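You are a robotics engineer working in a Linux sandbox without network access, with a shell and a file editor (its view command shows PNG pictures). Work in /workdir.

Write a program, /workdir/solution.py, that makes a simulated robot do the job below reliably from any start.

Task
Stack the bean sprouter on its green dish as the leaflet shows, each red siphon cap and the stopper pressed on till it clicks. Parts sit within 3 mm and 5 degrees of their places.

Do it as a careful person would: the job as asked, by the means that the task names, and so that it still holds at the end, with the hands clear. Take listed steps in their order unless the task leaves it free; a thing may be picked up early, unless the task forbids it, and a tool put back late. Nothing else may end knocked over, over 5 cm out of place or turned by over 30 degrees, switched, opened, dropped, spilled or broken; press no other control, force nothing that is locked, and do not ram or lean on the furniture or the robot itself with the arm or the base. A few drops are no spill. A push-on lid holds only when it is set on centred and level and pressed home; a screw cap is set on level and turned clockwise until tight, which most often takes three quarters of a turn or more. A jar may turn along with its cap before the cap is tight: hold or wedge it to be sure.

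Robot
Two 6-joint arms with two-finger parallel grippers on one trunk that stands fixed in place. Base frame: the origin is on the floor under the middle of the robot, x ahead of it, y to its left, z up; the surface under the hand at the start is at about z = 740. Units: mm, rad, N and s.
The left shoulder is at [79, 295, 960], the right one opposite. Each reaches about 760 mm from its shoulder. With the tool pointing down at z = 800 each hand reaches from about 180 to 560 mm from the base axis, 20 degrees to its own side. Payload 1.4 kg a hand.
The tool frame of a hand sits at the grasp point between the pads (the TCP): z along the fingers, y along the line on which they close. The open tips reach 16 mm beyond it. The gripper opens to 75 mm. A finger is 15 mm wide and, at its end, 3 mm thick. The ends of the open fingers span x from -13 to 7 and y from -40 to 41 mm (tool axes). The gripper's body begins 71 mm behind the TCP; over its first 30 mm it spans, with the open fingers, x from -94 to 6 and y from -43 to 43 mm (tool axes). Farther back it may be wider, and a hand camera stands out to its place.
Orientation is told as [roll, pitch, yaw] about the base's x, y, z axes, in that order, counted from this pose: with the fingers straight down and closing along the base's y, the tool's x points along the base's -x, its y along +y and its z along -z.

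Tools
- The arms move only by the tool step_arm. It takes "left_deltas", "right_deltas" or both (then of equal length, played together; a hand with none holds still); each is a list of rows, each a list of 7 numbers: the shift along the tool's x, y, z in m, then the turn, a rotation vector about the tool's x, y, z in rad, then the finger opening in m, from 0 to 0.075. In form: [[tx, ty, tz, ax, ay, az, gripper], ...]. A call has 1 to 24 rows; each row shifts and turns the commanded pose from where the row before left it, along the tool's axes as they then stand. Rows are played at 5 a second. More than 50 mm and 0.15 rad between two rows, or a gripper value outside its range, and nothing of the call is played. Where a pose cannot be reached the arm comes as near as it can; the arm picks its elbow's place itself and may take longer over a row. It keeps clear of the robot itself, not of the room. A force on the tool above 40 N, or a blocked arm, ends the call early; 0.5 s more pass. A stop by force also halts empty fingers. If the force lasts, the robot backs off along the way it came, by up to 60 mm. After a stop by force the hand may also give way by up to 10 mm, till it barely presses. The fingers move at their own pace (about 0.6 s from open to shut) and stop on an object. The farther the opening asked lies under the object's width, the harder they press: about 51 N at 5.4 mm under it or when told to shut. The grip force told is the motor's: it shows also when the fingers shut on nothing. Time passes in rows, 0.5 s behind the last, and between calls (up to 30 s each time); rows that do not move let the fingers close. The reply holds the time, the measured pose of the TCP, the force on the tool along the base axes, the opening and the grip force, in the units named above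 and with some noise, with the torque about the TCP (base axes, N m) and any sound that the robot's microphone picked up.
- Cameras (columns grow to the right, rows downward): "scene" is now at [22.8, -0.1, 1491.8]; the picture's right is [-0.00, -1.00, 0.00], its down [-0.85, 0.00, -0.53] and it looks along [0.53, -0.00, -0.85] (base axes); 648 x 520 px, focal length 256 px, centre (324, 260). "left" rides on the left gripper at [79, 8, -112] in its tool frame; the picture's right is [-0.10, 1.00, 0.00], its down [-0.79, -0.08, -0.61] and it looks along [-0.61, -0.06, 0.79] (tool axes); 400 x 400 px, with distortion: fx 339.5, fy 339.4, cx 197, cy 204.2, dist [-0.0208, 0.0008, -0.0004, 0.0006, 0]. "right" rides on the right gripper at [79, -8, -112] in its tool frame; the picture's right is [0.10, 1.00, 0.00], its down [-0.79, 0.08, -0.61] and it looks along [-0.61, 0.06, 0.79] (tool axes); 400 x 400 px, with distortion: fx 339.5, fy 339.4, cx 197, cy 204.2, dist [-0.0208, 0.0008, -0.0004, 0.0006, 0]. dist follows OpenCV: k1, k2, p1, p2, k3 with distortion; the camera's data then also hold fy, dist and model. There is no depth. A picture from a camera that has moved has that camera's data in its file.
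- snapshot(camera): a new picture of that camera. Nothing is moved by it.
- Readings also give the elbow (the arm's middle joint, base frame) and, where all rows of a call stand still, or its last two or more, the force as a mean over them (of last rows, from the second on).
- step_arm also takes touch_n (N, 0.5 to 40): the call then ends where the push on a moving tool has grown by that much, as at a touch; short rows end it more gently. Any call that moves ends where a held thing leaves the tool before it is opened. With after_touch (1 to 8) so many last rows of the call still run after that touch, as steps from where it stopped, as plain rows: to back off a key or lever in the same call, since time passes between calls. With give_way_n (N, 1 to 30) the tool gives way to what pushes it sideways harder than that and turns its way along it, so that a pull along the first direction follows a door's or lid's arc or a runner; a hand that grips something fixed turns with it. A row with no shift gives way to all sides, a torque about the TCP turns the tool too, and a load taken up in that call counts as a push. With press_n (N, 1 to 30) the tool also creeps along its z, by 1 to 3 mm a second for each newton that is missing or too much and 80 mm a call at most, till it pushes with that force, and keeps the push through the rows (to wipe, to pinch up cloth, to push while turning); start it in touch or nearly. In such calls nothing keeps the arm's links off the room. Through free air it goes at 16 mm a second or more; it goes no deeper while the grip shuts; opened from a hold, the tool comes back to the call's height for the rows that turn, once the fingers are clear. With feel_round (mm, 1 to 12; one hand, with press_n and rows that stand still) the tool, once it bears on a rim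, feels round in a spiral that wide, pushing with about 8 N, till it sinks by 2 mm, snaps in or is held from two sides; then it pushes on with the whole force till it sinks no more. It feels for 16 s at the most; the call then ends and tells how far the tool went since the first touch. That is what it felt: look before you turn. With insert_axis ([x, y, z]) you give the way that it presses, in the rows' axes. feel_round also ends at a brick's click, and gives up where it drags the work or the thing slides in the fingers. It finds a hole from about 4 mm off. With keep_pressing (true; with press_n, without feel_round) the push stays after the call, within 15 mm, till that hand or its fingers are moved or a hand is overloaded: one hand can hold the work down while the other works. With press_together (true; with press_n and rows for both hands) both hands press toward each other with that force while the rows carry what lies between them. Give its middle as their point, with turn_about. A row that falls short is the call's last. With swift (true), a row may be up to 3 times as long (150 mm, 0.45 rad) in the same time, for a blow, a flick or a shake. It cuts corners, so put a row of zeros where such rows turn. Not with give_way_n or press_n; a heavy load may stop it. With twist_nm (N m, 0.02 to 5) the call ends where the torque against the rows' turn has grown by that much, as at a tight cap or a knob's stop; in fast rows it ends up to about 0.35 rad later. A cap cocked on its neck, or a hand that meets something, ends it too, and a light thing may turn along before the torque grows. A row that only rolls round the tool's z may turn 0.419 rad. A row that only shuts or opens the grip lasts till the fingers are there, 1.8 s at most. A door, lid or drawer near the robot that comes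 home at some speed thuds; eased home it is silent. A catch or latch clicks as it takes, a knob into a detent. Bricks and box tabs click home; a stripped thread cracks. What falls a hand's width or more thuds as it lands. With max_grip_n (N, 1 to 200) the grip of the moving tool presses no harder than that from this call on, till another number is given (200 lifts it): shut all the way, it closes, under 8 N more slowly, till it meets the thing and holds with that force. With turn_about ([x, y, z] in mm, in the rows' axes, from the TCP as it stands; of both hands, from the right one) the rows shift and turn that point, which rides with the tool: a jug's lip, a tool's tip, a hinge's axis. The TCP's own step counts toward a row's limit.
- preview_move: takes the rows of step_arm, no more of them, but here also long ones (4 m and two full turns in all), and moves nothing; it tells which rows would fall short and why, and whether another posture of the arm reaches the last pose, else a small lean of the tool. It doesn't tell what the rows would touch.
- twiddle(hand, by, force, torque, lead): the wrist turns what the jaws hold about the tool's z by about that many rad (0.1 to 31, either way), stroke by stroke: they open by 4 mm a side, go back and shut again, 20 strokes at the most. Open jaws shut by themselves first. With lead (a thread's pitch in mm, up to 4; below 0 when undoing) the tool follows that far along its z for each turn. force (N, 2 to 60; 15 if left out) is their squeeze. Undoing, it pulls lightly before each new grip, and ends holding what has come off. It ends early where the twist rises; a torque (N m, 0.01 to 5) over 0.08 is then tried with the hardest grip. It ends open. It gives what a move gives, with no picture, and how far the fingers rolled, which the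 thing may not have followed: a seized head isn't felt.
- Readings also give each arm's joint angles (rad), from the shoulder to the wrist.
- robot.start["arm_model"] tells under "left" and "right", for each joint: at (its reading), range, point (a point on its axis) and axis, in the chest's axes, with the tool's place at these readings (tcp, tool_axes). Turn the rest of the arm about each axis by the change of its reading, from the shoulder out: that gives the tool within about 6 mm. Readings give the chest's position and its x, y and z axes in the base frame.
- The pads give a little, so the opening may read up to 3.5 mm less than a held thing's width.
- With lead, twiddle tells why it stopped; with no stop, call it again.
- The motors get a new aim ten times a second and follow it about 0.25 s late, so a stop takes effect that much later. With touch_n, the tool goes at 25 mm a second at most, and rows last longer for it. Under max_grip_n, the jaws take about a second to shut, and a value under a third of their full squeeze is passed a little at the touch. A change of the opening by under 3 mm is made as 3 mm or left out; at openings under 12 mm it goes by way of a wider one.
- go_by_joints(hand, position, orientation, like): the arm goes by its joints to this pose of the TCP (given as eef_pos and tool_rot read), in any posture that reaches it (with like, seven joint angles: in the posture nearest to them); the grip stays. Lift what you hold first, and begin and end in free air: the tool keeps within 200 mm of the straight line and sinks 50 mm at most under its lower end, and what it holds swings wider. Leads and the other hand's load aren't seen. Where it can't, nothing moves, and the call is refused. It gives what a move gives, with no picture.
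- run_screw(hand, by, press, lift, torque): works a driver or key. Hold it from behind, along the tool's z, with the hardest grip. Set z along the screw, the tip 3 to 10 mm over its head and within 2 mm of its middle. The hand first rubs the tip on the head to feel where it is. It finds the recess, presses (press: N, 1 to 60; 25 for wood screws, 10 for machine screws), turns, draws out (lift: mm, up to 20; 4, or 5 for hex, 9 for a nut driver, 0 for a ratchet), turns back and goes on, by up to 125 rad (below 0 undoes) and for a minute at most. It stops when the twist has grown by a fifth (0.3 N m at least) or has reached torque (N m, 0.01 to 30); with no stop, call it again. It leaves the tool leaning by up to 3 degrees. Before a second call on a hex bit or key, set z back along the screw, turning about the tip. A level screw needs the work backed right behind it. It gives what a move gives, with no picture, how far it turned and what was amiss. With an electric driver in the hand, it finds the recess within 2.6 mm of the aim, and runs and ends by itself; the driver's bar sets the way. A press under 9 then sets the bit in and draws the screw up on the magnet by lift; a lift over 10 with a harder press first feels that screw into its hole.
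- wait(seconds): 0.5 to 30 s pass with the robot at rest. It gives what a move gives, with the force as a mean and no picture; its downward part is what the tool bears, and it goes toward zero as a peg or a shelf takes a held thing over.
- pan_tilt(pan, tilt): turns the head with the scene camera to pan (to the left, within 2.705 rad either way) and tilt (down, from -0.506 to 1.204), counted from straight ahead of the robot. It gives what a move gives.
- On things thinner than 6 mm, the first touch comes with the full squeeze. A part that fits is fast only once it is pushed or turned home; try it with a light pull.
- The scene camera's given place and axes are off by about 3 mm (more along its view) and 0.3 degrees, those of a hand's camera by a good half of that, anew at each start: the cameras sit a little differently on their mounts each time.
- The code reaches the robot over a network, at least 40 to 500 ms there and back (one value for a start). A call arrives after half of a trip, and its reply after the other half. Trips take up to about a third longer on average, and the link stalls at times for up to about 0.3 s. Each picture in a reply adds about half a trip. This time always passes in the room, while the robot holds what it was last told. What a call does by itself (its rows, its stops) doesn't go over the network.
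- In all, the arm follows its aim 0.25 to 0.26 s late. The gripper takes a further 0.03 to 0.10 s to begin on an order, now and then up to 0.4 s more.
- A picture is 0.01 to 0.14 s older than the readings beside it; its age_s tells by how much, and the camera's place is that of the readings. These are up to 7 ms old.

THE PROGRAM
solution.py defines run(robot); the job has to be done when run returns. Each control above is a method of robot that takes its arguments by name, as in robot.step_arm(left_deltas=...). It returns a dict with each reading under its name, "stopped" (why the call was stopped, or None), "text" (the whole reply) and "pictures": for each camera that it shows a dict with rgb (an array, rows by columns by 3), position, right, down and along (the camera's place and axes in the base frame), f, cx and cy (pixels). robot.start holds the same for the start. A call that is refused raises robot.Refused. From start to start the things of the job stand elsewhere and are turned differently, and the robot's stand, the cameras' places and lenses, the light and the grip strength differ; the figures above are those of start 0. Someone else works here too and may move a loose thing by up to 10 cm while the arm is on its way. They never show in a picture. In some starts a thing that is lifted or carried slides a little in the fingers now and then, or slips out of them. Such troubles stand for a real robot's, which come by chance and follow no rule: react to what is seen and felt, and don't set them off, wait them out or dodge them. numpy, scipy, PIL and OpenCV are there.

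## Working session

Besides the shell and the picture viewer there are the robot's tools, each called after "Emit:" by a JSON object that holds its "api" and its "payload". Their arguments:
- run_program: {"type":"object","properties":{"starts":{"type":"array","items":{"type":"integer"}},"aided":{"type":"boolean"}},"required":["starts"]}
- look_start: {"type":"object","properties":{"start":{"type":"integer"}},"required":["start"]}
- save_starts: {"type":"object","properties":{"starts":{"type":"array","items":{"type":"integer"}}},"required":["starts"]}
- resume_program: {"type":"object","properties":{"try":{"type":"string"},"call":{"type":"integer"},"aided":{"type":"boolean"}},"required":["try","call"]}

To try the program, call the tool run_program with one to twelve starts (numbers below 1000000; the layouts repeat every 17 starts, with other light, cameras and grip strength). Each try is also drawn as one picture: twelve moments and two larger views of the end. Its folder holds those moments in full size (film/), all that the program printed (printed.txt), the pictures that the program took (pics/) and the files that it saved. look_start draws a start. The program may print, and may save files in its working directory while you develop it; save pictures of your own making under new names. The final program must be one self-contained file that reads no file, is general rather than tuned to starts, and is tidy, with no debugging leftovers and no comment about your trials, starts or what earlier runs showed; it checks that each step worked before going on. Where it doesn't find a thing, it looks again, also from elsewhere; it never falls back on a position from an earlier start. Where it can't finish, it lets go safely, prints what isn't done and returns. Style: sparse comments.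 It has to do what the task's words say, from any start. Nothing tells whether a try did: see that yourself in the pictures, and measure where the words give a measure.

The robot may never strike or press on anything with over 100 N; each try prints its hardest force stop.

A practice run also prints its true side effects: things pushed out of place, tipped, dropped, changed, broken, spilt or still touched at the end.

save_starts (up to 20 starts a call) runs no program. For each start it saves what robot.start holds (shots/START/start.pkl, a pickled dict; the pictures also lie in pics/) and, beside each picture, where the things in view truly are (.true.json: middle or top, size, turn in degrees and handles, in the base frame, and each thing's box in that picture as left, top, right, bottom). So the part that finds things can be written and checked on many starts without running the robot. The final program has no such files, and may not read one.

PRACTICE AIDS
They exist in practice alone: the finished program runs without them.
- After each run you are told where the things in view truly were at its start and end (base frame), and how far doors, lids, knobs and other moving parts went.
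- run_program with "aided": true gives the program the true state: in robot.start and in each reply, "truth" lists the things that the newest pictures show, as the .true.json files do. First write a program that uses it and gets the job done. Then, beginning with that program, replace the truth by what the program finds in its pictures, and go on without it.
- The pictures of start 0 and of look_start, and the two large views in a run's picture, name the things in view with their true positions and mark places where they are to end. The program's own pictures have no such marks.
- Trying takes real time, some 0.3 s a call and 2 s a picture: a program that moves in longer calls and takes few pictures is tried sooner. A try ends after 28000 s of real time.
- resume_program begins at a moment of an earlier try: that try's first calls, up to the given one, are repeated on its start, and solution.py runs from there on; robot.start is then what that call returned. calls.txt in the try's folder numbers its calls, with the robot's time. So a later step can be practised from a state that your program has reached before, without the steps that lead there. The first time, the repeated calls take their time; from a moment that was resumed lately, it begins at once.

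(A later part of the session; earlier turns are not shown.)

Emit:
{"api": "run_program", "payload": {"starts": [17,18,19,20,21,22,23,24,25,26,27,28], "aided": true}}

```text
start 17: the program ran to its end; ended at 29 s after 20 calls; force stops 0; side effects: none; picture: runs/008_start17/film.png
truly, at the start (base frame, mm): sprouter dish middle [596.0, 84.0, 760.0], turned -179.0 degrees; sprouting tray middle [404.0, 274.0, 762.0], turned -109.0 degrees; sprouting tray middle [645.0, 252.0, 762.0], turned 70.0 degrees; sprouting tray middle [594.0, -196.0, 762.0], turned 13.0 degrees; sprouter lid middle [401.0, -212.0, 753.0], turned 124.0 degrees; siphon cap middle [436.0, 153.0, 751.0], turned -67.0 degrees; siphon cap middle [364.0, 121.0, 751.0], turned 53.0 degrees; siphon cap middle [503.0, -50.0, 751.0], turned 4.0 degrees; sprouter stopper middle [456.0, 87.0, 752.0], turned 174.0 degrees; squeezer strainer middle [390.0, -400.0, 754.0], turned -90.0 degrees
truly, at the end (base frame, mm): sprouter dish middle [596.0, 84.0, 760.0], turned -179.0 degrees; sprouting tray middle [404.0, 274.0, 762.0], turned -109.0 degrees; sprouting tray middle [645.0, 252.0, 762.0], turned 70.0 degrees; sprouting tray middle [594.0, -196.0, 762.0], turned 13.0 degrees; sprouter lid middle [401.0, -212.0, 753.0], turned 124.0 degrees; siphon cap middle [436.0, 153.0, 751.0], turned -67.0 degrees; siphon cap middle [364.0, 121.0, 751.0], turned 53.0 degrees; siphon cap middle [503.0, -50.0, 751.0], turned 4.0 degrees; sprouter stopper middle [456.0, 87.0, 752.0], turned 174.0 degrees; lemon cone middle [360.0, -510.0, 765.0], turned -90.0 degrees; lime cone middle [360.0, -600.0, 757.0], turned -90.0 degrees; squeezer strainer middle [390.0, -400.0, 754.0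], turned -90.0 degrees; squeezer jug middle [480.0, -520.0, 774.0], turned -90.0 degrees; squeezer cover middle [580.0, -410.0, 777.0], turned -90.0 degrees
left cmd [ 250.  490. 1000.] err [-0.4 -2.1 -2.6] dq [ 6.2   0.46  9.97 -1.89  3.47  2.77] F [-2.9 -3.2 -2.8] gap 75.0 []
right cmd [ 250. -490. 1000.] err [ 0.6 -0.1 -0.6] dq [ 3.67  1.27  1.13 -2.85  4.39  2.23] F [-2.7  5.1 -3.5] gap 75.0 []
dict_keys(['stopped', 'text', 'clock', 'left_eef_pos', 'left_tool_rot', 'left_contact_force', 'left_ft_torque', 'left_finger_gap', 'left_grasp_force', 'left_joint angles', 'left_elbow', 'right_eef_pos', 'right_tool_rot', 'right_contact_force', 'right_ft_torque', 'right_finger_gap', 'right_grasp_force', 'right_joint angles', 'right_elbow', 'chest position', 'chest axes', 'head pan, tilt', 'truth', 'pictures']) dict_keys([])
left cmd [358.86 326.15 980.  ] err [-0.06  0.75 -1.2 ] dq [ -3.89  -8.61  14.25 -14.64  -1.99   1.84] F [2.6 0.2 0.4] gap 75.0 []
left cmd [331.89 173.21 980.  ] err [-1.49 -2.21  0.  ] dq [ 5.48 -4.48  5.23 -3.77 -4.99  3.81] F [ 4.4 -1.9  0.8] gap 75.0 []
left cmd [232.07  54.25 980.  ] err [ 0.93  1.85 -0.3 ] dq [-8.62 -5.78  8.26 -4.47 -5.   -1.69] F [-3.   3.9 -2.4] gap 75.0 []
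left cmd [ 360.  300. 1000.] err [-2.4  0.2 -2.1] dq [-0.5  -6.59 15.74 -5.62 -0.59 -3.45] F [-4.3 -0.6 -2. ] gap 75.0 []
left cmd [ 250.  490. 1000.] err [-1.5 -0.9  0.2] dq [ 1.51 -6.8   5.95  0.37  5.02  0.11] F [-1.5 -3.3 -2.6] gap 75.0 []
right cmd [ 358.86 -326.15  980.  ] err [ 0.54 -0.05 -0.4 ] dq [ 1.69  2.13 -1.15 -0.97  4.    3.43] F [-7.1  1.4 -2.9] gap 75.0 []
right cmd [ 331.89 -173.21  980.  ] err [ 1.21 -0.49 -0.6 ] dq [-4.25 -1.27  3.15 -6.87 -3.02 -3.92] F [3.  0.9 1.5] gap 75.0 []
right cmd [232.07 -54.25 980.  ] err [-0.37 -1.35  0.1 ] dq [-3.55 -8.99 10.43 -5.43 -4.   -1.62] F [-2.6 -2.9 -2. ] gap 75.0 []
right cmd [ 360. -300. 1000.] err [-1.4 -0.9  0.7] dq [ 2.15 -1.86 -0.65  6.02  8.51 -2.81] F [-6.3 -0.5 -3.7] gap 75.0 []
right cmd [ 250. -490. 1000.] err [-0.2  1.6  0.8] dq [ 7.77 -4.96  1.76  2.78  7.94  5.29] F [ 2.8 -1.   0.9] gap 75.0 []

start 18: the program ran to its end; ended at 31 s after 20 calls; force stops 0; side effects: none; picture: runs/008_start18/film.png
truly, at the start (base frame, mm): sprouter dish middle [540.0, -38.0, 760.0], turned 81.0 degrees; sprouting tray middle [310.0, 171.0, 762.0], turned -78.0 degrees; sprouting tray middle [530.0, 203.0, 762.0], turned 81.0 degrees; sprouting tray middle [579.0, -238.0, 762.0], turned 16.0 degrees; sprouter lid middle [342.0, -198.0, 753.0], turned -84.0 degrees; siphon cap middle [339.0, -89.0, 751.0], turned -102.0 degrees; siphon cap middle [332.0, 57.0, 751.0], turned 108.0 degrees; siphon cap middle [355.0, -308.0, 751.0], turned -38.0 degrees; sprouter stopper middle [386.0, -53.0, 752.0], turned -134.0 degrees; squeezer strainer middle [340.0, -450.0, 754.0], turned -90.0 degrees; squeezer cover middle [530.0, -460.0, 777.0], turned -90.0 degrees
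truly, at the end (base frame, mm): sprouter dish middle [540.0, -38.0, 760.0], turned 81.0 degrees; sprouting tray middle [310.0, 171.0, 762.0], turned -78.0 degrees; sprouting tray middle [530.0, 203.0, 762.0], turned 81.0 degrees; sprouting tray middle [579.0, -238.0, 762.0], turned 16.0 degrees; sprouter lid middle [342.0, -198.0, 753.0], turned -84.0 degrees; siphon cap middle [339.0, -89.0, 751.0], turned -102.0 degrees; siphon cap middle [332.0, 57.0, 751.0], turned 108.0 degrees; siphon cap middle [355.0, -308.0, 751.0], turned -38.0 degrees; sprouter stopper middle [386.0, -53.0, 752.0], turned -134.0 degrees; lemon cone middle [310.0, -560.0, 765.0], turned -90.0 degrees; squeezer strainer middle [340.0, -450.0, 754.0], turned -90.0 degrees; lime cone middle [310.0, -650.0, 757.0], turned -90.0 degrees; squeezer jug middle [430.0, -570.0, 774.0], turned -90.0 degrees; squeezer cover middle [530.0, -460.0, 777.0], turned -90.0 degrees
left cmd [ 250.  490. 1000.] err [-1.6 -2.2 -0.4] dq [ 0.24 -8.88 10.41  0.   -1.68  1.81] F [-3.3 -3.5 -3.5] gap 75.0 []
right cmd [ 250. -490. 1000.] err [-1.5  0.6  0.2] dq [ 1.2  -4.13  3.33  2.35  6.48  2.76] F [ 1.8 -0.3  0.7] gap 75.0 []
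dict_keys(['stopped', 'text', 'clock', 'left_eef_pos', 'left_tool_rot', 'left_contact_force', 'left_ft_torque', 'left_finger_gap', 'left_grasp_force', 'left_joint angles', 'left_elbow', 'right_eef_pos', 'right_tool_rot', 'right_contact_force', 'right_ft_torque', 'right_finger_gap', 'right_grasp_force', 'right_joint angles', 'right_elbow', 'chest position', 'chest axes', 'head pan, tilt', 'truth', 'pictures']) dict_keys([])
left cmd [358.86 326.15 980.  ] err [-0.76  1.05  0.6 ] dq [-2.42 -7.28  6.09 -3.79  4.03  6.31] F [-5.1  0.4 -2.4] gap 75.0 []
left cmd [331.89 173.21 980.  ] err [ 0.51  0.49 -0.2 ] dq [-3.29  0.99 -0.48 -0.51 -2.    0.04] F [ 1.1 -0.8 -0.1] gap 75.0 []
left cmd [232.07  54.25 980.  ] err [1.03 0.45 0.  ] dq [-6.49 -1.01  0.96 -1.95 -5.    0.44] F [-0.2  2.3 -2.3] gap 75.0 []
left cmd [ 360.  300. 1000.] err [-1.7  0.5 -1.2] dq [ 0.18 -7.38 13.02 -6.12  2.33 -3.76] F [-5.9 -0.5 -2.3] gap 75.0 []
left cmd [ 250.  490. 1000.] err [-1.8 -1.9 -0.9] dq [ 3.28 -6.91 10.47 -0.02  5.32  1.85] F [-2.1 -2.7 -3.3] gap 75.0 []
right cmd [ 358.86 -326.15  980.  ] err [-0.36 -0.95 -0.4 ] dq [-2.5  -7.73 10.29 -9.54  3.05  6.23] F [1.1 0.1 0.6] gap 75.0 []
right cmd [ 331.89 -173.21  980.  ] err [-0.99 -0.59  0.2 ] dq [-1.39 -6.42  7.08 -2.66  0.01  6.95] F [-3.2 -1.7 -2.1] gap 75.0 []
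right cmd [232.07 -54.25 980.  ] err [ 0.23 -0.45  0.6 ] dq [-2.43  1.02 -3.34  4.32 -0.01  6.5 ] F [-3.3 -6.6 -3.3] gap 75.0 []
right cmd [ 360. -300. 1000.] err [-2.6  0.9  0.1] dq [ 5.25 -4.77  4.99  5.32  4.04  0.25] F [-3.5  0.5 -0.9] gap 75.0 []
right cmd [ 250. -490. 1000.] err [-2.1  2.6 -0.2] dq [  3.12 -13.06  13.7   -1.1    3.3    1.7 ] F [-1.5  2.6 -2.5] gap 75.0 []

start 19: the program ran to its end; ended at 28 s after 20 calls; force stops 0; side effects: none; picture: runs/008_start19/film.png
truly, at the start (base frame, mm): sprouter dish middle [510.0, 70.0, 760.0], turned -90.0 degrees; sprouting tray middle [397.0, 276.0, 762.0], turned -5.0 degrees; sprouting tray middle [607.0, 351.0, 762.0], turned 32.0 degrees; sprouting tray middle [634.0, -119.0, 762.0], turned -59.0 degrees; sprouter lid middle [425.0, -168.0, 753.0], turned -179.0 degrees; siphon cap middle [622.0, 84.0, 751.0], turned -59.0 degrees; siphon cap middle [529.0, 217.0, 751.0], turned -1.0 degrees; siphon cap middle [699.0, 181.0, 751.0], turned 168.0 degrees; sprouter stopper middle [300.0, 100.0, 752.0], turned 57.0 degrees; squeezer strainer middle [390.0, -350.0, 754.0], turned -90.0 degrees; squeezer cover middle [580.0, -360.0, 777.0], turned -90.0 degrees; lemon cone middle [360.0, -460.0, 765.0], turned -90.0 degrees
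truly, at the end (base frame, mm): sprouter dish middle [510.0, 70.0, 760.0], turned -90.0 degrees; sprouting tray middle [397.0, 276.0, 762.0], turned -5.0 degrees; sprouting tray middle [607.0, 351.0, 762.0], turned 32.0 degrees; sprouting tray middle [634.0, -119.0, 762.0], turned -59.0 degrees; sprouter lid middle [425.0, -168.0, 753.0], turned -179.0 degrees; siphon cap middle [622.0, 84.0, 751.0], turned -59.0 degrees; siphon cap middle [529.0, 217.0, 751.0], turned -1.0 degrees; siphon cap middle [699.0, 181.0, 751.0], turned 168.0 degrees; sprouter stopper middle [300.0, 100.0, 752.0], turned 57.0 degrees; lemon cone middle [360.0, -460.0, 765.0], turned -90.0 degrees; lime cone middle [360.0, -550.0, 757.0], turned -90.0 degrees; squeezer strainer middle [390.0, -350.0, 754.0], turned -90.0 degrees; squeezer jug middle [480.0, -470.0, 774.0], turned -90.0 degrees; squeezer cover middle [580.0, -360.0, 777.0], turned -90.0 degrees
left cmd [ 250.  490. 1000.] err [ 0.  -2.8 -1.4] dq [ 8.77 -6.44 11.97 -3.97  4.61  9.23] F [-1.4 -1.7 -1.5] gap 75.0 []
right cmd [ 250. -490. 1000.] err [-1.3  1.8  0. ] dq [ 3.16 -3.18  3.22  5.5   3.13  0.75] F [-0.1  1.6 -2. ] gap 75.0 []
dict_keys(['stopped', 'text', 'clock', 'left_eef_pos', 'left_tool_rot', 'left_contact_force', 'left_ft_torque', 'left_finger_gap', 'left_grasp_force', 'left_joint angles', 'left_elbow', 'right_eef_pos', 'right_tool_rot', 'right_contact_force', 'right_ft_torque', 'right_finger_gap', 'right_grasp_force', 'right_joint angles', 'right_elbow', 'chest position', 'chest axes', 'head pan, tilt', 'truth', 'pictures']) dict_keys([])
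left cmd [358.86 326.15 980.  ] err [-2.46  1.35  0.4 ] dq [ -3.74 -12.94  14.27  -5.31   4.02   4.99] F [ 2.9 -0.6  0.2] gap 75.0 []
left cmd [331.89 173.21 980.  ] err [0.61 0.39 1.2 ] dq [-3.41  1.67 -6.9   5.23 -2.    1.93] F [-0.9  1.7 -1.4] gap 75.0 []
left cmd [232.07  54.25 980.  ] err [ 0.53  1.15 -0.6 ] dq [-3.55 -4.46  7.75 -5.29 -0.   -0.62] F [-4.4  4.1 -2.5] gap 75.0 []
left cmd [ 360.  300. 1000.] err [-1.4  1.5 -0.7] dq [ -1.16  -0.47   3.38   2.57   4.29 -10.02] F [ 2.8 -0.3  1.5] gap 75.0 []
left cmd [ 250.  490. 1000.] err [-0.3 -2.1 -1. ] dq [ 7.16 -5.29  9.25 -2.42  4.3   1.73] F [-3.3 -4.2 -2.8] gap 75.0 []
right cmd [ 358.86 -326.15  980.  ] err [ 1.14  0.45 -0.9 ] dq [  0.77  -2.37   5.41 -10.04  -2.    -0.49] F [-2.7 -0.3 -0.1] gap 75.0 []
right cmd [ 331.89 -173.21  980.  ] err [-0.39  0.31 -0.3 ] dq [ 0.22 -4.68  6.51 -5.8  -4.02 -6.45] F [-4.1 -3.2 -2.9] gap 75.0 []
right cmd [232.07 -54.25 980.  ] err [ 0.73 -1.35 -0.5 ] dq [-3.33 -2.76  5.52 -2.76 -0.   -8.4 ] F [-3.9 -3.8 -2.7] gap 75.0 []
right cmd [ 360. -300. 1000.] err [-4.2  0.4  1. ] dq [ 3.8  -7.78  4.81 11.55  6.12  6.71] F [2.5 0.8 1.3] gap 75.0 []
right cmd [ 250. -490. 1000.] err [-1.4  1.2 -2.5] dq [ 3.55 -6.23 16.14 -8.34  7.89  5.07] F [-0.4  1.5 -3.3] gap 75.0 []

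start 20: the program ran to its end; ended at 31 s after 20 calls; force stops 0; side effects: none; picture: runs/008_start20/film.png
truly, at the start (base frame, mm): sprouter dish middle [558.0, 103.0, 760.0], turned -120.0 degrees; sprouting tray middle [388.0, 312.0, 762.0], turned 155.0 degrees; sprouting tray middle [567.0, 326.0, 762.0], turned -89.0 degrees; sprouting tray middle [613.0, -101.0, 762.0], turned 72.0 degrees; sprouter lid middle [359.0, -115.0, 753.0], turned 35.0 degrees; siphon cap middle [559.0, 222.0, 751.0], turned -178.0 degrees; siphon cap middle [304.0, 9.0, 751.0], turned 66.0 degrees; siphon cap middle [379.0, 91.0, 751.0], turned 169.0 degrees; sprouter stopper middle [488.0, -182.0, 752.0], turned 96.0 degrees; squeezer strainer middle [390.0, -350.0, 754.0], turned -90.0 degrees; lemon cone middle [360.0, -460.0, 765.0], turned -90.0 degrees; squeezer cover middle [580.0, -360.0, 777.0], turned -90.0 degrees; squeezer jug middle [480.0, -470.0, 774.0], turned -90.0 degrees
truly, at the end (base frame, mm): sprouter dish middle [558.0, 103.0, 760.0], turned -120.0 degrees; sprouting tray middle [388.0, 312.0, 762.0], turned 155.0 degrees; sprouting tray middle [567.0, 326.0, 762.0], turned -89.0 degrees; sprouting tray middle [613.0, -101.0, 762.0], turned 72.0 degrees; sprouter lid middle [359.0, -115.0, 753.0], turned 35.0 degrees; siphon cap middle [559.0, 222.0, 751.0], turned -178.0 degrees; siphon cap middle [304.0, 9.0, 751.0], turned 66.0 degrees; siphon cap middle [379.0, 91.0, 751.0], turned 169.0 degrees; sprouter stopper middle [488.0, -182.0, 752.0], turned 96.0 degrees; lemon cone middle [360.0, -460.0, 765.0], turned -90.0 degrees; lime cone middle [360.0, -550.0, 757.0], turned -90.0 degrees; squeezer strainer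 middle [390.0, -350.0, 754.0], turned -90.0 degrees; squeezer jug middle [480.0, -470.0, 774.0], turned -90.0 degrees; squeezer cover middle [580.0, -360.0, 777.0], turned -90.0 degrees
left cmd [ 250.  490. 1000.] err [ 0.5 -2.  -0.7] dq [ 9.13 -3.67  6.43 -2.17  6.86 10.57] F [-3.8 -3.8 -3.7] gap 75.0 []
right cmd [ 250. -490. 1000.] err [-1.3  1.6  0. ] dq [ 2.6  -6.35  6.31  1.57  3.21  1.18] F [-3.3  4.4 -3.9] gap 75.0 []
dict_keys(['stopped', 'text', 'clock', 'left_eef_pos', 'left_tool_rot', 'left_contact_force', 'left_ft_torque', 'left_finger_gap', 'left_grasp_force', 'left_joint angles', 'left_elbow', 'right_eef_pos', 'right_tool_rot', 'right_contact_force', 'right_ft_torque', 'right_finger_gap', 'right_grasp_force', 'right_joint angles', 'right_elbow', 'chest position', 'chest axes', 'head pan, tilt', 'truth', 'pictures']) dict_keys([])
left cmd [358.86 326.15 980.  ] err [1.44 2.05 0.9 ] dq [-6.2   3.69 -8.84  2.16  2.02  6.53] F [-5.7  0.2 -3.4] gap 75.0 []
left cmd [331.89 173.21 980.  ] err [0.91 0.29 1.2 ] dq [-2.92 -0.88 -4.32  1.2   0.02  5.42] F [ 3.8 -1.4  1. ] gap 75.0 []
left cmd [232.07  54.25 980.  ] err [ 0.33 -0.15  0.5 ] dq [-4.07 -2.53  0.59 -2.08 -4.98  4.86] F [-1.6  3.4 -2.8] gap 75.0 []
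left cmd [ 360.  300. 1000.] err [0.  1.4 0.1] dq [ -1.92   1.45  -2.     2.06   2.12 -10.75] F [-5.  -0.3 -2.6] gap 75.0 []
left cmd [ 250.  490. 1000.] err [0.6 0.4 0. ] dq [ 3.02  3.17 -3.15  0.51  3.93 -0.38] F [-3.1 -3.2 -3.5] gap 75.0 []
right cmd [ 358.86 -326.15  980.  ] err [ 0.34 -0.85  0.3 ] dq [-1.54 -4.94  3.95 -5.98  4.05  7.19] F [ 2.3 -0.2  0.7] gap 75.0 []
right cmd [ 331.89 -173.21  980.  ] err [-0.09  1.01  0.7 ] dq [ 0.42 -3.33  0.64 -2.33 -2.96  7.75] F [-5.4 -2.  -3.4] gap 75.0 []
right cmd [232.07 -54.25 980.  ] err [-1.27 -1.75  0.6 ] dq [ -0.76 -12.28  12.63  -4.35   0.02   6.17] F [-1.8 -2.4 -1. ] gap 75.0 []
right cmd [ 360. -300. 1000.] err [-3.6 -1.3  0.7] dq [ -0.3  -12.19  10.83   2.88   6.43  -3.25] F [-1.3 -0.2 -1.1] gap 75.0 []
right cmd [ 250. -490. 1000.] err [-1.6  1.4 -2. ] dq [ 1.4  -5.35 13.3  -4.41  2.83 -0.99] F [1.8 0.2 1.9] gap 75.0 []

start 21: the program ran to its end; ended at 27 s after 20 calls; force stops 0; side effects: none; picture: runs/008_start21/film.png
truly, at the start (base frame, mm): sprouter dish middle [636.0, 54.0, 760.0], turned 86.0 degrees; sprouting tray middle [441.0, 295.0, 762.0], turned 139.0 degrees; sprouting tray middle [655.0, 274.0, 762.0], turned -123.0 degrees; sprouting tray middle [675.0, -137.0, 762.0], turned 14.0 degrees; sprouter lid middle [493.0, -154.0, 753.0], turned 172.0 degrees; siphon cap middle [410.0, 13.0, 751.0], turned -157.0 degrees; siphon cap middle [438.0, 129.0, 751.0], turned 142.0 degrees; siphon cap middle [390.0, 81.0, 751.0], turned -114.0 degrees; sprouter stopper middle [474.0, 12.0, 752.0], turned -110.0 degrees; squeezer strainer middle [440.0, -350.0, 754.0], turned -90.0 degrees; lemon cone middle [410.0, -460.0, 765.0], turned -90.0 degrees; squeezer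 cover middle [630.0, -360.0, 777.0], turned -90.0 degrees
truly, at the end (base frame, mm): sprouter dish middle [636.0, 54.0, 760.0], turned 86.0 degrees; sprouting tray middle [441.0, 295.0, 762.0], turned 139.0 degrees; sprouting tray middle [655.0, 274.0, 762.0], turned -123.0 degrees; sprouting tray middle [675.0, -137.0, 762.0], turned 14.0 degrees; sprouter lid middle [493.0, -154.0, 753.0], turned 172.0 degrees; siphon cap middle [410.0, 13.0, 751.0], turned -157.0 degrees; siphon cap middle [438.0, 129.0, 751.0], turned 142.0 degrees; siphon cap middle [390.0, 81.0, 751.0], turned -114.0 degrees; sprouter stopper middle [474.0, 12.0, 752.0], turned -110.0 degrees; lemon cone middle [410.0, -460.0, 765.0], turned -90.0 degrees; lime cone middle [410.0, -550.0, 757.0], turned -90.0 degrees; squeezer strainer middle [440.0, -350.0, 754.0], turned -90.0 degrees; squeezer jug middle [530.0, -470.0, 774.0], turned -90.0 degrees
left cmd [ 250.  490. 1000.] err [ 0.2 -6.5 -0.4] dq [ 19.44 -15.34  16.75   0.22   7.11  17.78] F [-2.8 -3.1 -3.1] gap 74.9 []
right cmd [ 250. -490. 1000.] err [-1.8  1.9 -0.9] dq [ 2.64 -7.83 11.37 -1.    4.38  2.21] F [-2.8  4.1 -3.1] gap 74.9 []
dict_keys(['stopped', 'text', 'clock', 'left_eef_pos', 'left_tool_rot', 'left_contact_force', 'left_ft_torque', 'left_finger_gap', 'left_grasp_force', 'left_joint angles', 'left_elbow', 'right_eef_pos', 'right_tool_rot', 'right_contact_force', 'right_ft_torque', 'right_finger_gap', 'right_grasp_force', 'right_joint angles', 'right_elbow', 'chest position', 'chest axes', 'head pan, tilt', 'truth', 'pictures']) dict_keys([])
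left cmd [358.86 326.15 980.  ] err [ 1.34 -3.25 -1.  ] dq [ 10.01  -4.37   8.04 -12.64   2.14  15.75] F [-7.5  0.4 -3.3] gap 74.9 []
left cmd [331.89 173.21 980.  ] err [-0.19  0.79 -0.6 ] dq [-3.   -3.96  7.11 -5.16 -0.99  2.33] F [-4.7  2.7 -2.2] gap 74.9 []
left cmd [232.07  54.25 980.  ] err [ 0.63  0.95 -2.  ] dq [ -4.55  -5.58  14.4  -12.82  -2.    -0.61] F [-3.3  4.2 -2.4] gap 74.9 []
left cmd [ 360.  300. 1000.] err [-0.2  1.3 -1.8] dq [-3.9   0.1   7.06 -5.62 -1.53 -8.77] F [-4.4 -1.4 -2.9] gap 74.9 []
left cmd [ 250.  490. 1000.] err [ 0.8 -3.2  0.9] dq [12.16 -7.43  3.78  2.2   4.01  5.67] F [-1.9 -1.9 -1.6] gap 74.9 []
right cmd [ 358.86 -326.15  980.  ] err [-1.56 -1.15 -0.4 ] dq [ -3.73 -10.51  14.17  -8.66  -0.02  -3.99] F [-5.6 -0.9 -3.9] gap 74.9 []
right cmd [ 331.89 -173.21  980.  ] err [-0.89 -0.29 -1.9 ] dq [ -0.92  -5.73  14.53 -10.81  -2.     1.41] F [-1.5 -0.8  0.5] gap 74.9 []
right cmd [232.07 -54.25 980.  ] err [-1.37 -1.95 -1.  ] dq [ -1.67 -14.21  21.27 -12.04  -4.02  -3.74] F [ 0.1 -0.8 -0.1] gap 74.9 []
right cmd [ 360. -300. 1000.] err [-0.8 -1.6 -1. ] dq [-2.54 -1.96  6.19 -2.7   4.91 -0.53] F [-2.9 -0.1 -3.2] gap 74.9 []
right cmd [ 250. -490. 1000.] err [-1.7 -0.2  0.2] dq [-2.34 -5.31  4.48 -0.65  3.35 -3.68] F [-3.4  4.7 -3.5] gap 74.9 []

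start 22: the program ran to its end; ended at 30 s after 20 calls; force stops 0; side effects: none; picture: runs/008_start22/film.png
truly, at the start (base frame, mm): sprouter dish middle [511.0, 131.0, 760.0], turned -90.0 degrees; sprouting tray middle [394.0, 380.0, 762.0], turned -3.0 degrees; sprouting tray middle [584.0, 299.0, 762.0], turned -106.0 degrees; sprouting tray middle [646.0, -103.0, 762.0], turned 106.0 degrees; sprouter lid middle [375.0, -60.0, 753.0], turned -112.0 degrees; siphon cap middle [379.0, 279.0, 751.0], turned -31.0 degrees; siphon cap middle [509.0, -21.0, 751.0], turned -133.0 degrees; siphon cap middle [526.0, -106.0, 751.0], turned -88.0 degrees; sprouter stopper middle [381.0, 193.0, 752.0], turned 178.0 degrees; lemon cone middle [360.0, -410.0, 765.0], turned -90.0 degrees; lime cone middle [360.0, -500.0, 757.0], turned -90.0 degrees; squeezer strainer middle [390.0, -300.0, 754.0], turned -90.0 degrees; squeezer jug middle [480.0, -420.0, 774.0], turned -90.0 degrees; squeezer cover middle [580.0, -310.0, 777.0], turned -90.0 degrees
truly, at the end (base frame, mm): sprouter dish middle [511.0, 131.0, 760.0], turned -90.0 degrees; sprouting tray middle [394.0, 380.0, 762.0], turned -3.0 degrees; sprouting tray middle [584.0, 299.0, 762.0], turned -106.0 degrees; sprouting tray middle [646.0, -103.0, 762.0], turned 106.0 degrees; sprouter lid middle [375.0, -60.0, 753.0], turned -112.0 degrees; siphon cap middle [379.0, 279.0, 751.0], turned -31.0 degrees; siphon cap middle [509.0, -21.0, 751.0], turned -133.0 degrees; siphon cap middle [526.0, -106.0, 751.0], turned -88.0 degrees; sprouter stopper middle [381.0, 193.0, 752.0], turned 178.0 degrees; lime cone middle [360.0, -500.0, 757.0], turned -90.0 degrees; lemon cone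 middle [360.0, -410.0, 765.0], turned -90.0 degrees; squeezer jug middle [480.0, -420.0, 774.0], turned -90.0 degrees; squeezer strainer middle [390.0, -300.0, 754.0], turned -90.0 degrees; squeezer cover middle [580.0, -310.0, 777.0], turned -90.0 degrees
left cmd [ 250.  490. 1000.] err [ 0.6 -1.5 -1.3] dq [6.54 4.19 1.06 2.29 2.69 4.08] F [ 0.2 -1.6 -1.2] gap 75.1 []
right cmd [ 250. -490. 1000.] err [-0.7 -0.7 -2.5] dq [-0.09  7.14  2.9  -1.55  3.6  -8.37] F [ 1.7 -0.8  0.5] gap 75.1 []
dict_keys(['stopped', 'text', 'clock', 'left_eef_pos', 'left_tool_rot', 'left_contact_force', 'left_ft_torque', 'left_finger_gap', 'left_grasp_force', 'left_joint angles', 'left_elbow', 'right_eef_pos', 'right_tool_rot', 'right_contact_force', 'right_ft_torque', 'right_finger_gap', 'right_grasp_force', 'right_joint angles', 'right_elbow', 'chest position', 'chest axes', 'head pan, tilt', 'truth', 'pictures']) dict_keys([])
left cmd [358.86 326.15 980.  ] err [-1.06 -0.55 -0.9 ] dq [ 1.44 -8.21 13.4  -9.17  2.03  8.18] F [-6.  -0.5 -3.9] gap 75.1 []
left cmd [331.89 173.21 980.  ] err [ 0.11  0.59 -0.1 ] dq [-2.94 -0.6   1.17 -0.57 -2.   -0.61] F [-6.2  2.8 -4.4] gap 75.1 []
left cmd [232.07  54.25 980.  ] err [0.53 0.25 0.1 ] dq [-3.62 -1.49  1.17 -1.68 -3.    0.32] F [-2.3  2.9 -2.1] gap 75.1 []
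left cmd [ 360.  300. 1000.] err [-2.4  1.6 -1. ] dq [-2.75 -6.26 11.01 -1.24  2.68 -7.64] F [ 2.5 -1.1  1.8] gap 75.1 []
left cmd [ 250.  490. 1000.] err [-0.5 -1.6  0.4] dq [ 5.3  -5.92  4.29  1.17  4.33  1.87] F [2.6 0.4 1. ] gap 75.1 []
right cmd [ 358.86 -326.15  980.  ] err [-0.36 -2.45 -0.4 ] dq [-6.86 -5.3   7.52 -7.22  3.01  1.87] F [-5.3  1.1 -2.9] gap 75.1 []
right cmd [ 331.89 -173.21  980.  ] err [ 2.41 -0.99 -2.5 ] dq [-6.43  6.82  1.13 -7.94 -1.   -3.1 ] F [-0.7 -1.3 -0.6] gap 75.1 []
right cmd [232.07 -54.25 980.  ] err [ 1.03 -1.25  0.1 ] dq [-6.    0.22 -0.32  2.11 -2.   -2.07] F [-3.  -4.  -1.9] gap 75.1 []
right cmd [ 360. -300. 1000.] err [-0.7  0.7 -1.1] dq [ 4.98 -4.42  9.32 -6.35  5.52  2.93] F [-5.8 -1.2 -4.6] gap 75.1 []
right cmd [ 250. -490. 1000.] err [-1.3  2.9 -0.2] dq [  6.97 -11.69  12.37  -1.1    6.32   7.46] F [-0.3  1.1 -0.4] gap 75.1 []

start 23: the program ran to its end; ended at 26 s after 20 calls; force stops 0; side effects: none; picture: runs/008_start23/film.png
truly, at the start (base frame, mm): sprouter dish middle [503.0, 38.0, 760.0], turned -2.0 degrees; sprouting tray middle [311.0, 301.0, 762.0], turned -11.0 degrees; sprouting tray middle [515.0, 353.0, 762.0], turned -31.0 degrees; sprouting tray middle [559.0, -176.0, 762.0], turned 108.0 degrees; sprouter lid middle [354.0, -175.0, 753.0], turned 31.0 degrees; siphon cap middle [330.0, 38.0, 751.0], turned -86.0 degrees; siphon cap middle [622.0, 151.0, 751.0], turned 18.0 degrees; siphon cap middle [289.0, 122.0, 751.0], turned -21.0 degrees; sprouter stopper middle [407.0, 139.0, 752.0], turned 153.0 degrees; squeezer strainer middle [340.0, -350.0, 754.0], turned -90.0 degrees; squeezer cover middle [530.0, -360.0, 777.0], turned -90.0 degrees
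truly, at the end (base frame, mm): sprouter dish middle [503.0, 38.0, 760.0], turned -2.0 degrees; sprouting tray middle [311.0, 301.0, 762.0], turned -11.0 degrees; sprouting tray middle [515.0, 353.0, 762.0], turned -31.0 degrees; sprouting tray middle [559.0, -176.0, 762.0], turned 108.0 degrees; sprouter lid middle [354.0, -175.0, 753.0], turned 31.0 degrees; siphon cap middle [330.0, 38.0, 751.0], turned -86.0 degrees; siphon cap middle [622.0, 151.0, 751.0], turned 18.0 degrees; siphon cap middle [289.0, 122.0, 751.0], turned -21.0 degrees; sprouter stopper middle [407.0, 139.0, 752.0], turned 153.0 degrees; lemon cone middle [310.0, -460.0, 765.0], turned -90.0 degrees; lime cone middle [310.0, -550.0, 757.0], turned -90.0 degrees; squeezer jug middle [430.0, -470.0, 774.0], turned -90.0 degrees; squeezer strainer middle [340.0, -350.0, 754.0], turned -90.0 degrees; squeezer cover middle [530.0, -360.0, 777.0], turned -90.0 degrees
left cmd [ 250.  490. 1000.] err [-1.5 -1.3 -0.9] dq [ 2.15 -4.47  8.05 -0.    6.32  7.64] F [ 0.9 -0.4  0.3] gap 74.9 []
right cmd [ 250. -490. 1000.] err [-1.5  2.   0.6] dq [ 3.8  -7.77  5.33  3.97  4.07  0.4 ] F [ 1.5  0.  -0.9] gap 74.9 []
dict_keys(['stopped', 'text', 'clock', 'left_eef_pos', 'left_tool_rot', 'left_contact_force', 'left_ft_torque', 'left_finger_gap', 'left_grasp_force', 'left_joint angles', 'left_elbow', 'right_eef_pos', 'right_tool_rot', 'right_contact_force', 'right_ft_torque', 'right_finger_gap', 'right_grasp_force', 'right_joint angles', 'right_elbow', 'chest position', 'chest axes', 'head pan, tilt', 'truth', 'pictures']) dict_keys([])
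left cmd [358.86 326.15 980.  ] err [-0.46  0.45  0.  ] dq [ -2.27 -10.18  11.48 -10.31   0.04   4.46] F [-3.5 -0.3 -1.9] gap 74.9 []
left cmd [331.89 173.21 980.  ] err [0.61 1.09 0.2 ] dq [-6.45 -0.55 -0.26 -0.18 -5.   -3.12] F [-4.1  2.8 -2.5] gap 74.9 []
left cmd [232.07  54.25 980.  ] err [-0.67  1.25  0.5 ] dq [-3.15 -7.41  7.18 -1.76 -5.   -1.22] F [-3.   5.6 -3.5] gap 74.9 []
left cmd [ 360.  300. 1000.] err [-3.1 -0.7 -0.7] dq [ 3.22 -7.89 11.63  0.81  2.88  5.14] F [-1.3 -1.2 -2. ] gap 74.9 []
left cmd [ 250.  490. 1000.] err [-0.5 -1.   0.2] dq [ 4.22 -3.45  2.64  1.36  5.66  3.77] F [ 0.1 -0.3  0. ] gap 74.9 []
right cmd [ 358.86 -326.15  980.  ] err [-0.36 -1.45  0.4 ] dq [-2.27 -4.6   3.64 -2.98  7.03  8.46] F [-5.8 -0.3 -3. ] gap 74.9 []
right cmd [ 331.89 -173.21  980.  ] err [-0.39 -0.29  0.5 ] dq [-2.4  -5.64  4.55 -2.92 -2.99  2.93] F [2.4 0.7 1.8] gap 74.9 []
right cmd [232.07 -54.25 980.  ] err [ 0.93 -1.75 -0.1 ] dq [-6.28 -5.44  7.02 -3.58  0.01  2.65] F [-3.5 -4.9 -3.1] gap 74.9 []
right cmd [ 360. -300. 1000.] err [-2.3 -0.8 -0.5] dq [ 0.52 -8.56 11.55 -2.5   3.53 -8.35] F [-5.7 -0.1 -3.3] gap 74.9 []
right cmd [ 250. -490. 1000.] err [ 0.2  0.8 -0.9] dq [ 5.61 -1.38  4.96 -3.04  5.38  2.18] F [-2.4  4.1 -2.6] gap 74.9 []

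start 24: the program ran to its end; ended at 26 s after 20 calls; force stops 0; side effects: none; picture: runs/008_start24/film.png
truly, at the start (base frame, mm): sprouter dish middle [598.0, -52.0, 760.0], turned 26.0 degrees; sprouting tray middle [417.0, 121.0, 762.0], turned 91.0 degrees; sprouting tray middle [610.0, 233.0, 762.0], turned 75.0 degrees; sprouting tray middle [589.0, -241.0, 762.0], turned -177.0 degrees; sprouter lid middle [425.0, -307.0, 753.0], turned 12.0 degrees; siphon cap middle [468.0, 4.0, 751.0], turned 100.0 degrees; siphon cap middle [468.0, -157.0, 751.0], turned 168.0 degrees; siphon cap middle [389.0, -50.0, 751.0], turned 136.0 degrees; sprouter stopper middle [461.0, -64.0, 752.0], turned 85.0 degrees; lemon cone middle [410.0, -560.0, 765.0], turned -90.0 degrees; squeezer strainer middle [440.0, -450.0, 754.0], turned -90.0 degrees; lime cone middle [410.0, -650.0, 757.0], turned -90.0 degrees; squeezer jug middle [530.0, -570.0, 774.0], turned -90.0 degrees; squeezer cover middle [630.0, -460.0, 777.0], turned -90.0 degrees
truly, at the end (base frame, mm): sprouter dish middle [598.0, -52.0, 760.0], turned 26.0 degrees; sprouting tray middle [417.0, 121.0, 762.0], turned 91.0 degrees; sprouting tray middle [610.0, 233.0, 762.0], turned 75.0 degrees; sprouting tray middle [589.0, -241.0, 762.0], turned -177.0 degrees; sprouter lid middle [425.0, -307.0, 753.0], turned 12.0 degrees; siphon cap middle [468.0, 4.0, 751.0], turned 100.0 degrees; siphon cap middle [468.0, -157.0, 751.0], turned 168.0 degrees; siphon cap middle [389.0, -50.0, 751.0], turned 136.0 degrees; sprouter stopper middle [461.0, -64.0, 752.0], turned 85.0 degrees; lemon cone middle [410.0, -560.0, 765.0], turned -90.0 degrees; squeezer strainer middle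 [440.0, -450.0, 754.0], turned -90.0 degrees; lime cone middle [410.0, -650.0, 757.0], turned -90.0 degrees; squeezer jug middle [530.0, -570.0, 774.0], turned -90.0 degrees; squeezer cover middle [630.0, -460.0, 777.0], turned -90.0 degrees
left cmd [ 250.  490. 1000.] err [-2.8  1.7 -0.9] dq [-11.32   0.12   3.48  -0.07  -1.65  -9.58] F [ 0.  -2.4 -2.5] gap 75.0 []
right cmd [ 250. -490. 1000.] err [ 0.7  1.5 -3.2] dq [ 5.89  6.72  6.13 -2.32 -0.25 -1.48] F [-1.1  1.3 -1.4] gap 75.0 []
dict_keys(['stopped', 'text', 'clock', 'left_eef_pos', 'left_tool_rot', 'left_contact_force', 'left_ft_torque', 'left_finger_gap', 'left_grasp_force', 'left_joint angles', 'left_elbow', 'right_eef_pos', 'right_tool_rot', 'right_contact_force', 'right_ft_torque', 'right_finger_gap', 'right_grasp_force', 'right_joint angles', 'right_elbow', 'chest position', 'chest axes', 'head pan, tilt', 'truth', 'pictures']) dict_keys([])
left cmd [358.86 326.15 980.  ] err [-1.06  1.65  0.4 ] dq [-4.73 -7.32  7.11 -3.78  3.01  4.01] F [-4.8 -0.9 -3.2] gap 75.0 []
left cmd [331.89 173.21 980.  ] err [-1.19  1.69 -2.5 ] dq [ -3.42 -11.04  23.35 -16.31  -0.    -0.09] F [-3.1  1.4 -0.7] gap 75.0 []
left cmd [232.07  54.25 980.  ] err [ 1.43 -1.55  0.7 ] dq [ -1.17   5.53 -10.42   1.88   0.     1.76] F [-4.   4.5 -2.8] gap 75.0 []
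left cmd [ 360.  300. 1000.] err [-2.3  1.4 -3.9] dq [ -0.66  -8.6   25.15 -15.03   6.54  -2.62] F [-3.7 -0.5 -2.4] gap 75.0 []
left cmd [ 250.  490. 1000.] err [-1.4 -0.3  0.1] dq [ -0.33 -11.43  10.91  -6.95   3.69  -1.7 ] F [-0.8 -1.1 -0.3] gap 75.0 []
right cmd [ 358.86 -326.15  980.  ] err [-0.66 -1.15  0.  ] dq [-2.28 -4.09  4.9  -2.81  3.   -0.55] F [-7.8 -0.1 -3.6] gap 75.0 []
right cmd [ 331.89 -173.21  980.  ] err [ 0.21 -1.69 -1.6 ] dq [-6.32 -0.29  7.07 -4.77 -2.99 -4.98] F [-0.3 -0.2 -0.9] gap 75.0 []
right cmd [232.07 -54.25 980.  ] err [-0.97  0.65  1.4 ] dq [ 1.38  0.08 -5.64  5.57 -5.   -1.69] F [3.6 3.7 1.3] gap 75.0 []
right cmd [ 360. -300. 1000.] err [-3.7  0.6 -0.1] dq [  5.77 -12.8   14.68  -0.32   7.65   3.71] F [-8.4  1.3 -3.9] gap 75.0 []
right cmd [ 250. -490. 1000.] err [-1.1  1.   0.4] dq [ 2.72 -5.92  4.29  1.18  5.41  2.29] F [-1.5  1.9 -0.4] gap 75.0 []

start 25: the program ran to its end; ended at 27 s after 20 calls; force stops 0; side effects: none; picture: runs/008_start25/film.png
truly, at the start (base frame, mm): sprouter dish middle [547.0, 52.0, 760.0], turned -67.0 degrees; sprouting tray middle [302.0, 242.0, 762.0], turned -5.0 degrees; sprouting tray middle [524.0, 246.0, 762.0], turned 26.0 degrees; sprouting tray middle [523.0, -254.0, 762.0], turned 92.0 degrees; sprouter lid middle [344.0, -228.0, 753.0], turned 73.0 degrees; siphon cap middle [300.0, -63.0, 751.0], turned -117.0 degrees; siphon cap middle [411.0, 123.0, 751.0], turned 31.0 degrees; siphon cap middle [341.0, 86.0, 751.0], turned 129.0 degrees; sprouter stopper middle [361.0, -23.0, 752.0], turned 164.0 degrees; squeezer strainer middle [340.0, -400.0, 754.0], turned -90.0 degrees
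truly, at the end (base frame, mm): sprouter dish middle [547.0, 52.0, 760.0], turned -67.0 degrees; sprouting tray middle [302.0, 242.0, 762.0], turned -5.0 degrees; sprouting tray middle [524.0, 246.0, 762.0], turned 26.0 degrees; sprouting tray middle [523.0, -254.0, 762.0], turned 92.0 degrees; sprouter lid middle [344.0, -228.0, 753.0], turned 73.0 degrees; siphon cap middle [300.0, -63.0, 751.0], turned -117.0 degrees; siphon cap middle [411.0, 123.0, 751.0], turned 31.0 degrees; siphon cap middle [341.0, 86.0, 751.0], turned 129.0 degrees; sprouter stopper middle [361.0, -23.0, 752.0], turned 164.0 degrees; lemon cone middle [310.0, -510.0, 765.0], turned -90.0 degrees; lime cone middle [310.0, -600.0, 757.0], turned -90.0 degrees; squeezer strainer middle [340.0, -400.0, 754.0], turned -90.0 degrees; squeezer jug middle [430.0, -520.0, 774.0], turned -90.0 degrees; squeezer cover middle [530.0, -410.0, 777.0], turned -90.0 degrees
left cmd [ 250.  490. 1000.] err [-0.5 -3.3 -1.7] dq [  9.02 -11.99  18.61  -8.07   3.98   5.53] F [-4.1 -4.9 -4.2] gap 75.0 []
right cmd [ 250. -490. 1000.] err [-2.2  1.9  0.2] dq [ 0.93 -7.64  6.81  4.37  3.43  2.5 ] F [-3.5  4.7 -4.2] gap 75.0 []
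dict_keys(['stopped', 'text', 'clock', 'left_eef_pos', 'left_tool_rot', 'left_contact_force', 'left_ft_torque', 'left_finger_gap', 'left_grasp_force', 'left_joint angles', 'left_elbow', 'right_eef_pos', 'right_tool_rot', 'right_contact_force', 'right_ft_torque', 'right_finger_gap', 'right_grasp_force', 'right_joint angles', 'right_elbow', 'chest position', 'chest axes', 'head pan, tilt', 'truth', 'pictures']) dict_keys([])
left cmd [358.86 326.15 980.  ] err [ 0.84 -1.35 -0.5 ] dq [ 5.46 -1.89  3.55 -6.62  4.05 10.19] F [-5.5 -0.9 -2.5] gap 75.0 []
left cmd [331.89 173.21 980.  ] err [1.41 0.89 0.1 ] dq [-7.15 -1.14  0.22 -4.07 -5.01 -1.82] F [ 2.3 -0.7  1.1] gap 75.0 []
left cmd [232.07  54.25 980.  ] err [ 0.63  2.05 -0.9 ] dq [-6.75 -5.26 10.32 -5.05 -3.   -3.82] F [-4.2  5.3 -3.8] gap 75.0 []
left cmd [ 360.  300. 1000.] err [-1.6 -1.1  0.3] dq [ 4.72 -2.73  1.89  4.38  2.29  1.69] F [-1.1 -1.8 -0.6] gap 75.0 []
left cmd [ 250.  490. 1000.] err [ 1.  -0.8  0.6] dq [ 4.57 -0.62 -1.77  0.93  0.55  3.12] F [-0.3  1.2  0.6] gap 75.0 []
right cmd [ 358.86 -326.15  980.  ] err [ 0.64 -2.15  0.1 ] dq [-4.5  -1.42  0.57 -4.14  5.01  2.23] F [-5.3  0.4 -3.5] gap 75.0 []
right cmd [ 331.89 -173.21  980.  ] err [ 0.51 -1.19  0.  ] dq [-5.14 -1.1   1.24 -1.14 -2.   -1.81] F [3.1 1.3 0.8] gap 75.0 []
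right cmd [232.07 -54.25 980.  ] err [ 0.23 -1.65  0.  ] dq [-3.99 -2.91  4.09  0.83 -1.99 -6.06] F [-3.6 -6.2 -2.7] gap 75.0 []
right cmd [ 360. -300. 1000.] err [-2.6 -0.2  0.1] dq [ 1.92 -6.64  7.05  3.14  5.67  3.87] F [-6.5  0.4 -4.1] gap 75.0 []
right cmd [ 250. -490. 1000.] err [-1.1  1.5 -2.6] dq [ 2.2  -3.52 13.87 -5.82  2.31  1.78] F [ 3.1 -1.4  1.8] gap 75.0 []

start 26: the program ran to its end; ended at 28 s after 20 calls; force stops 0; side effects: none; picture: runs/008_start26/film.png
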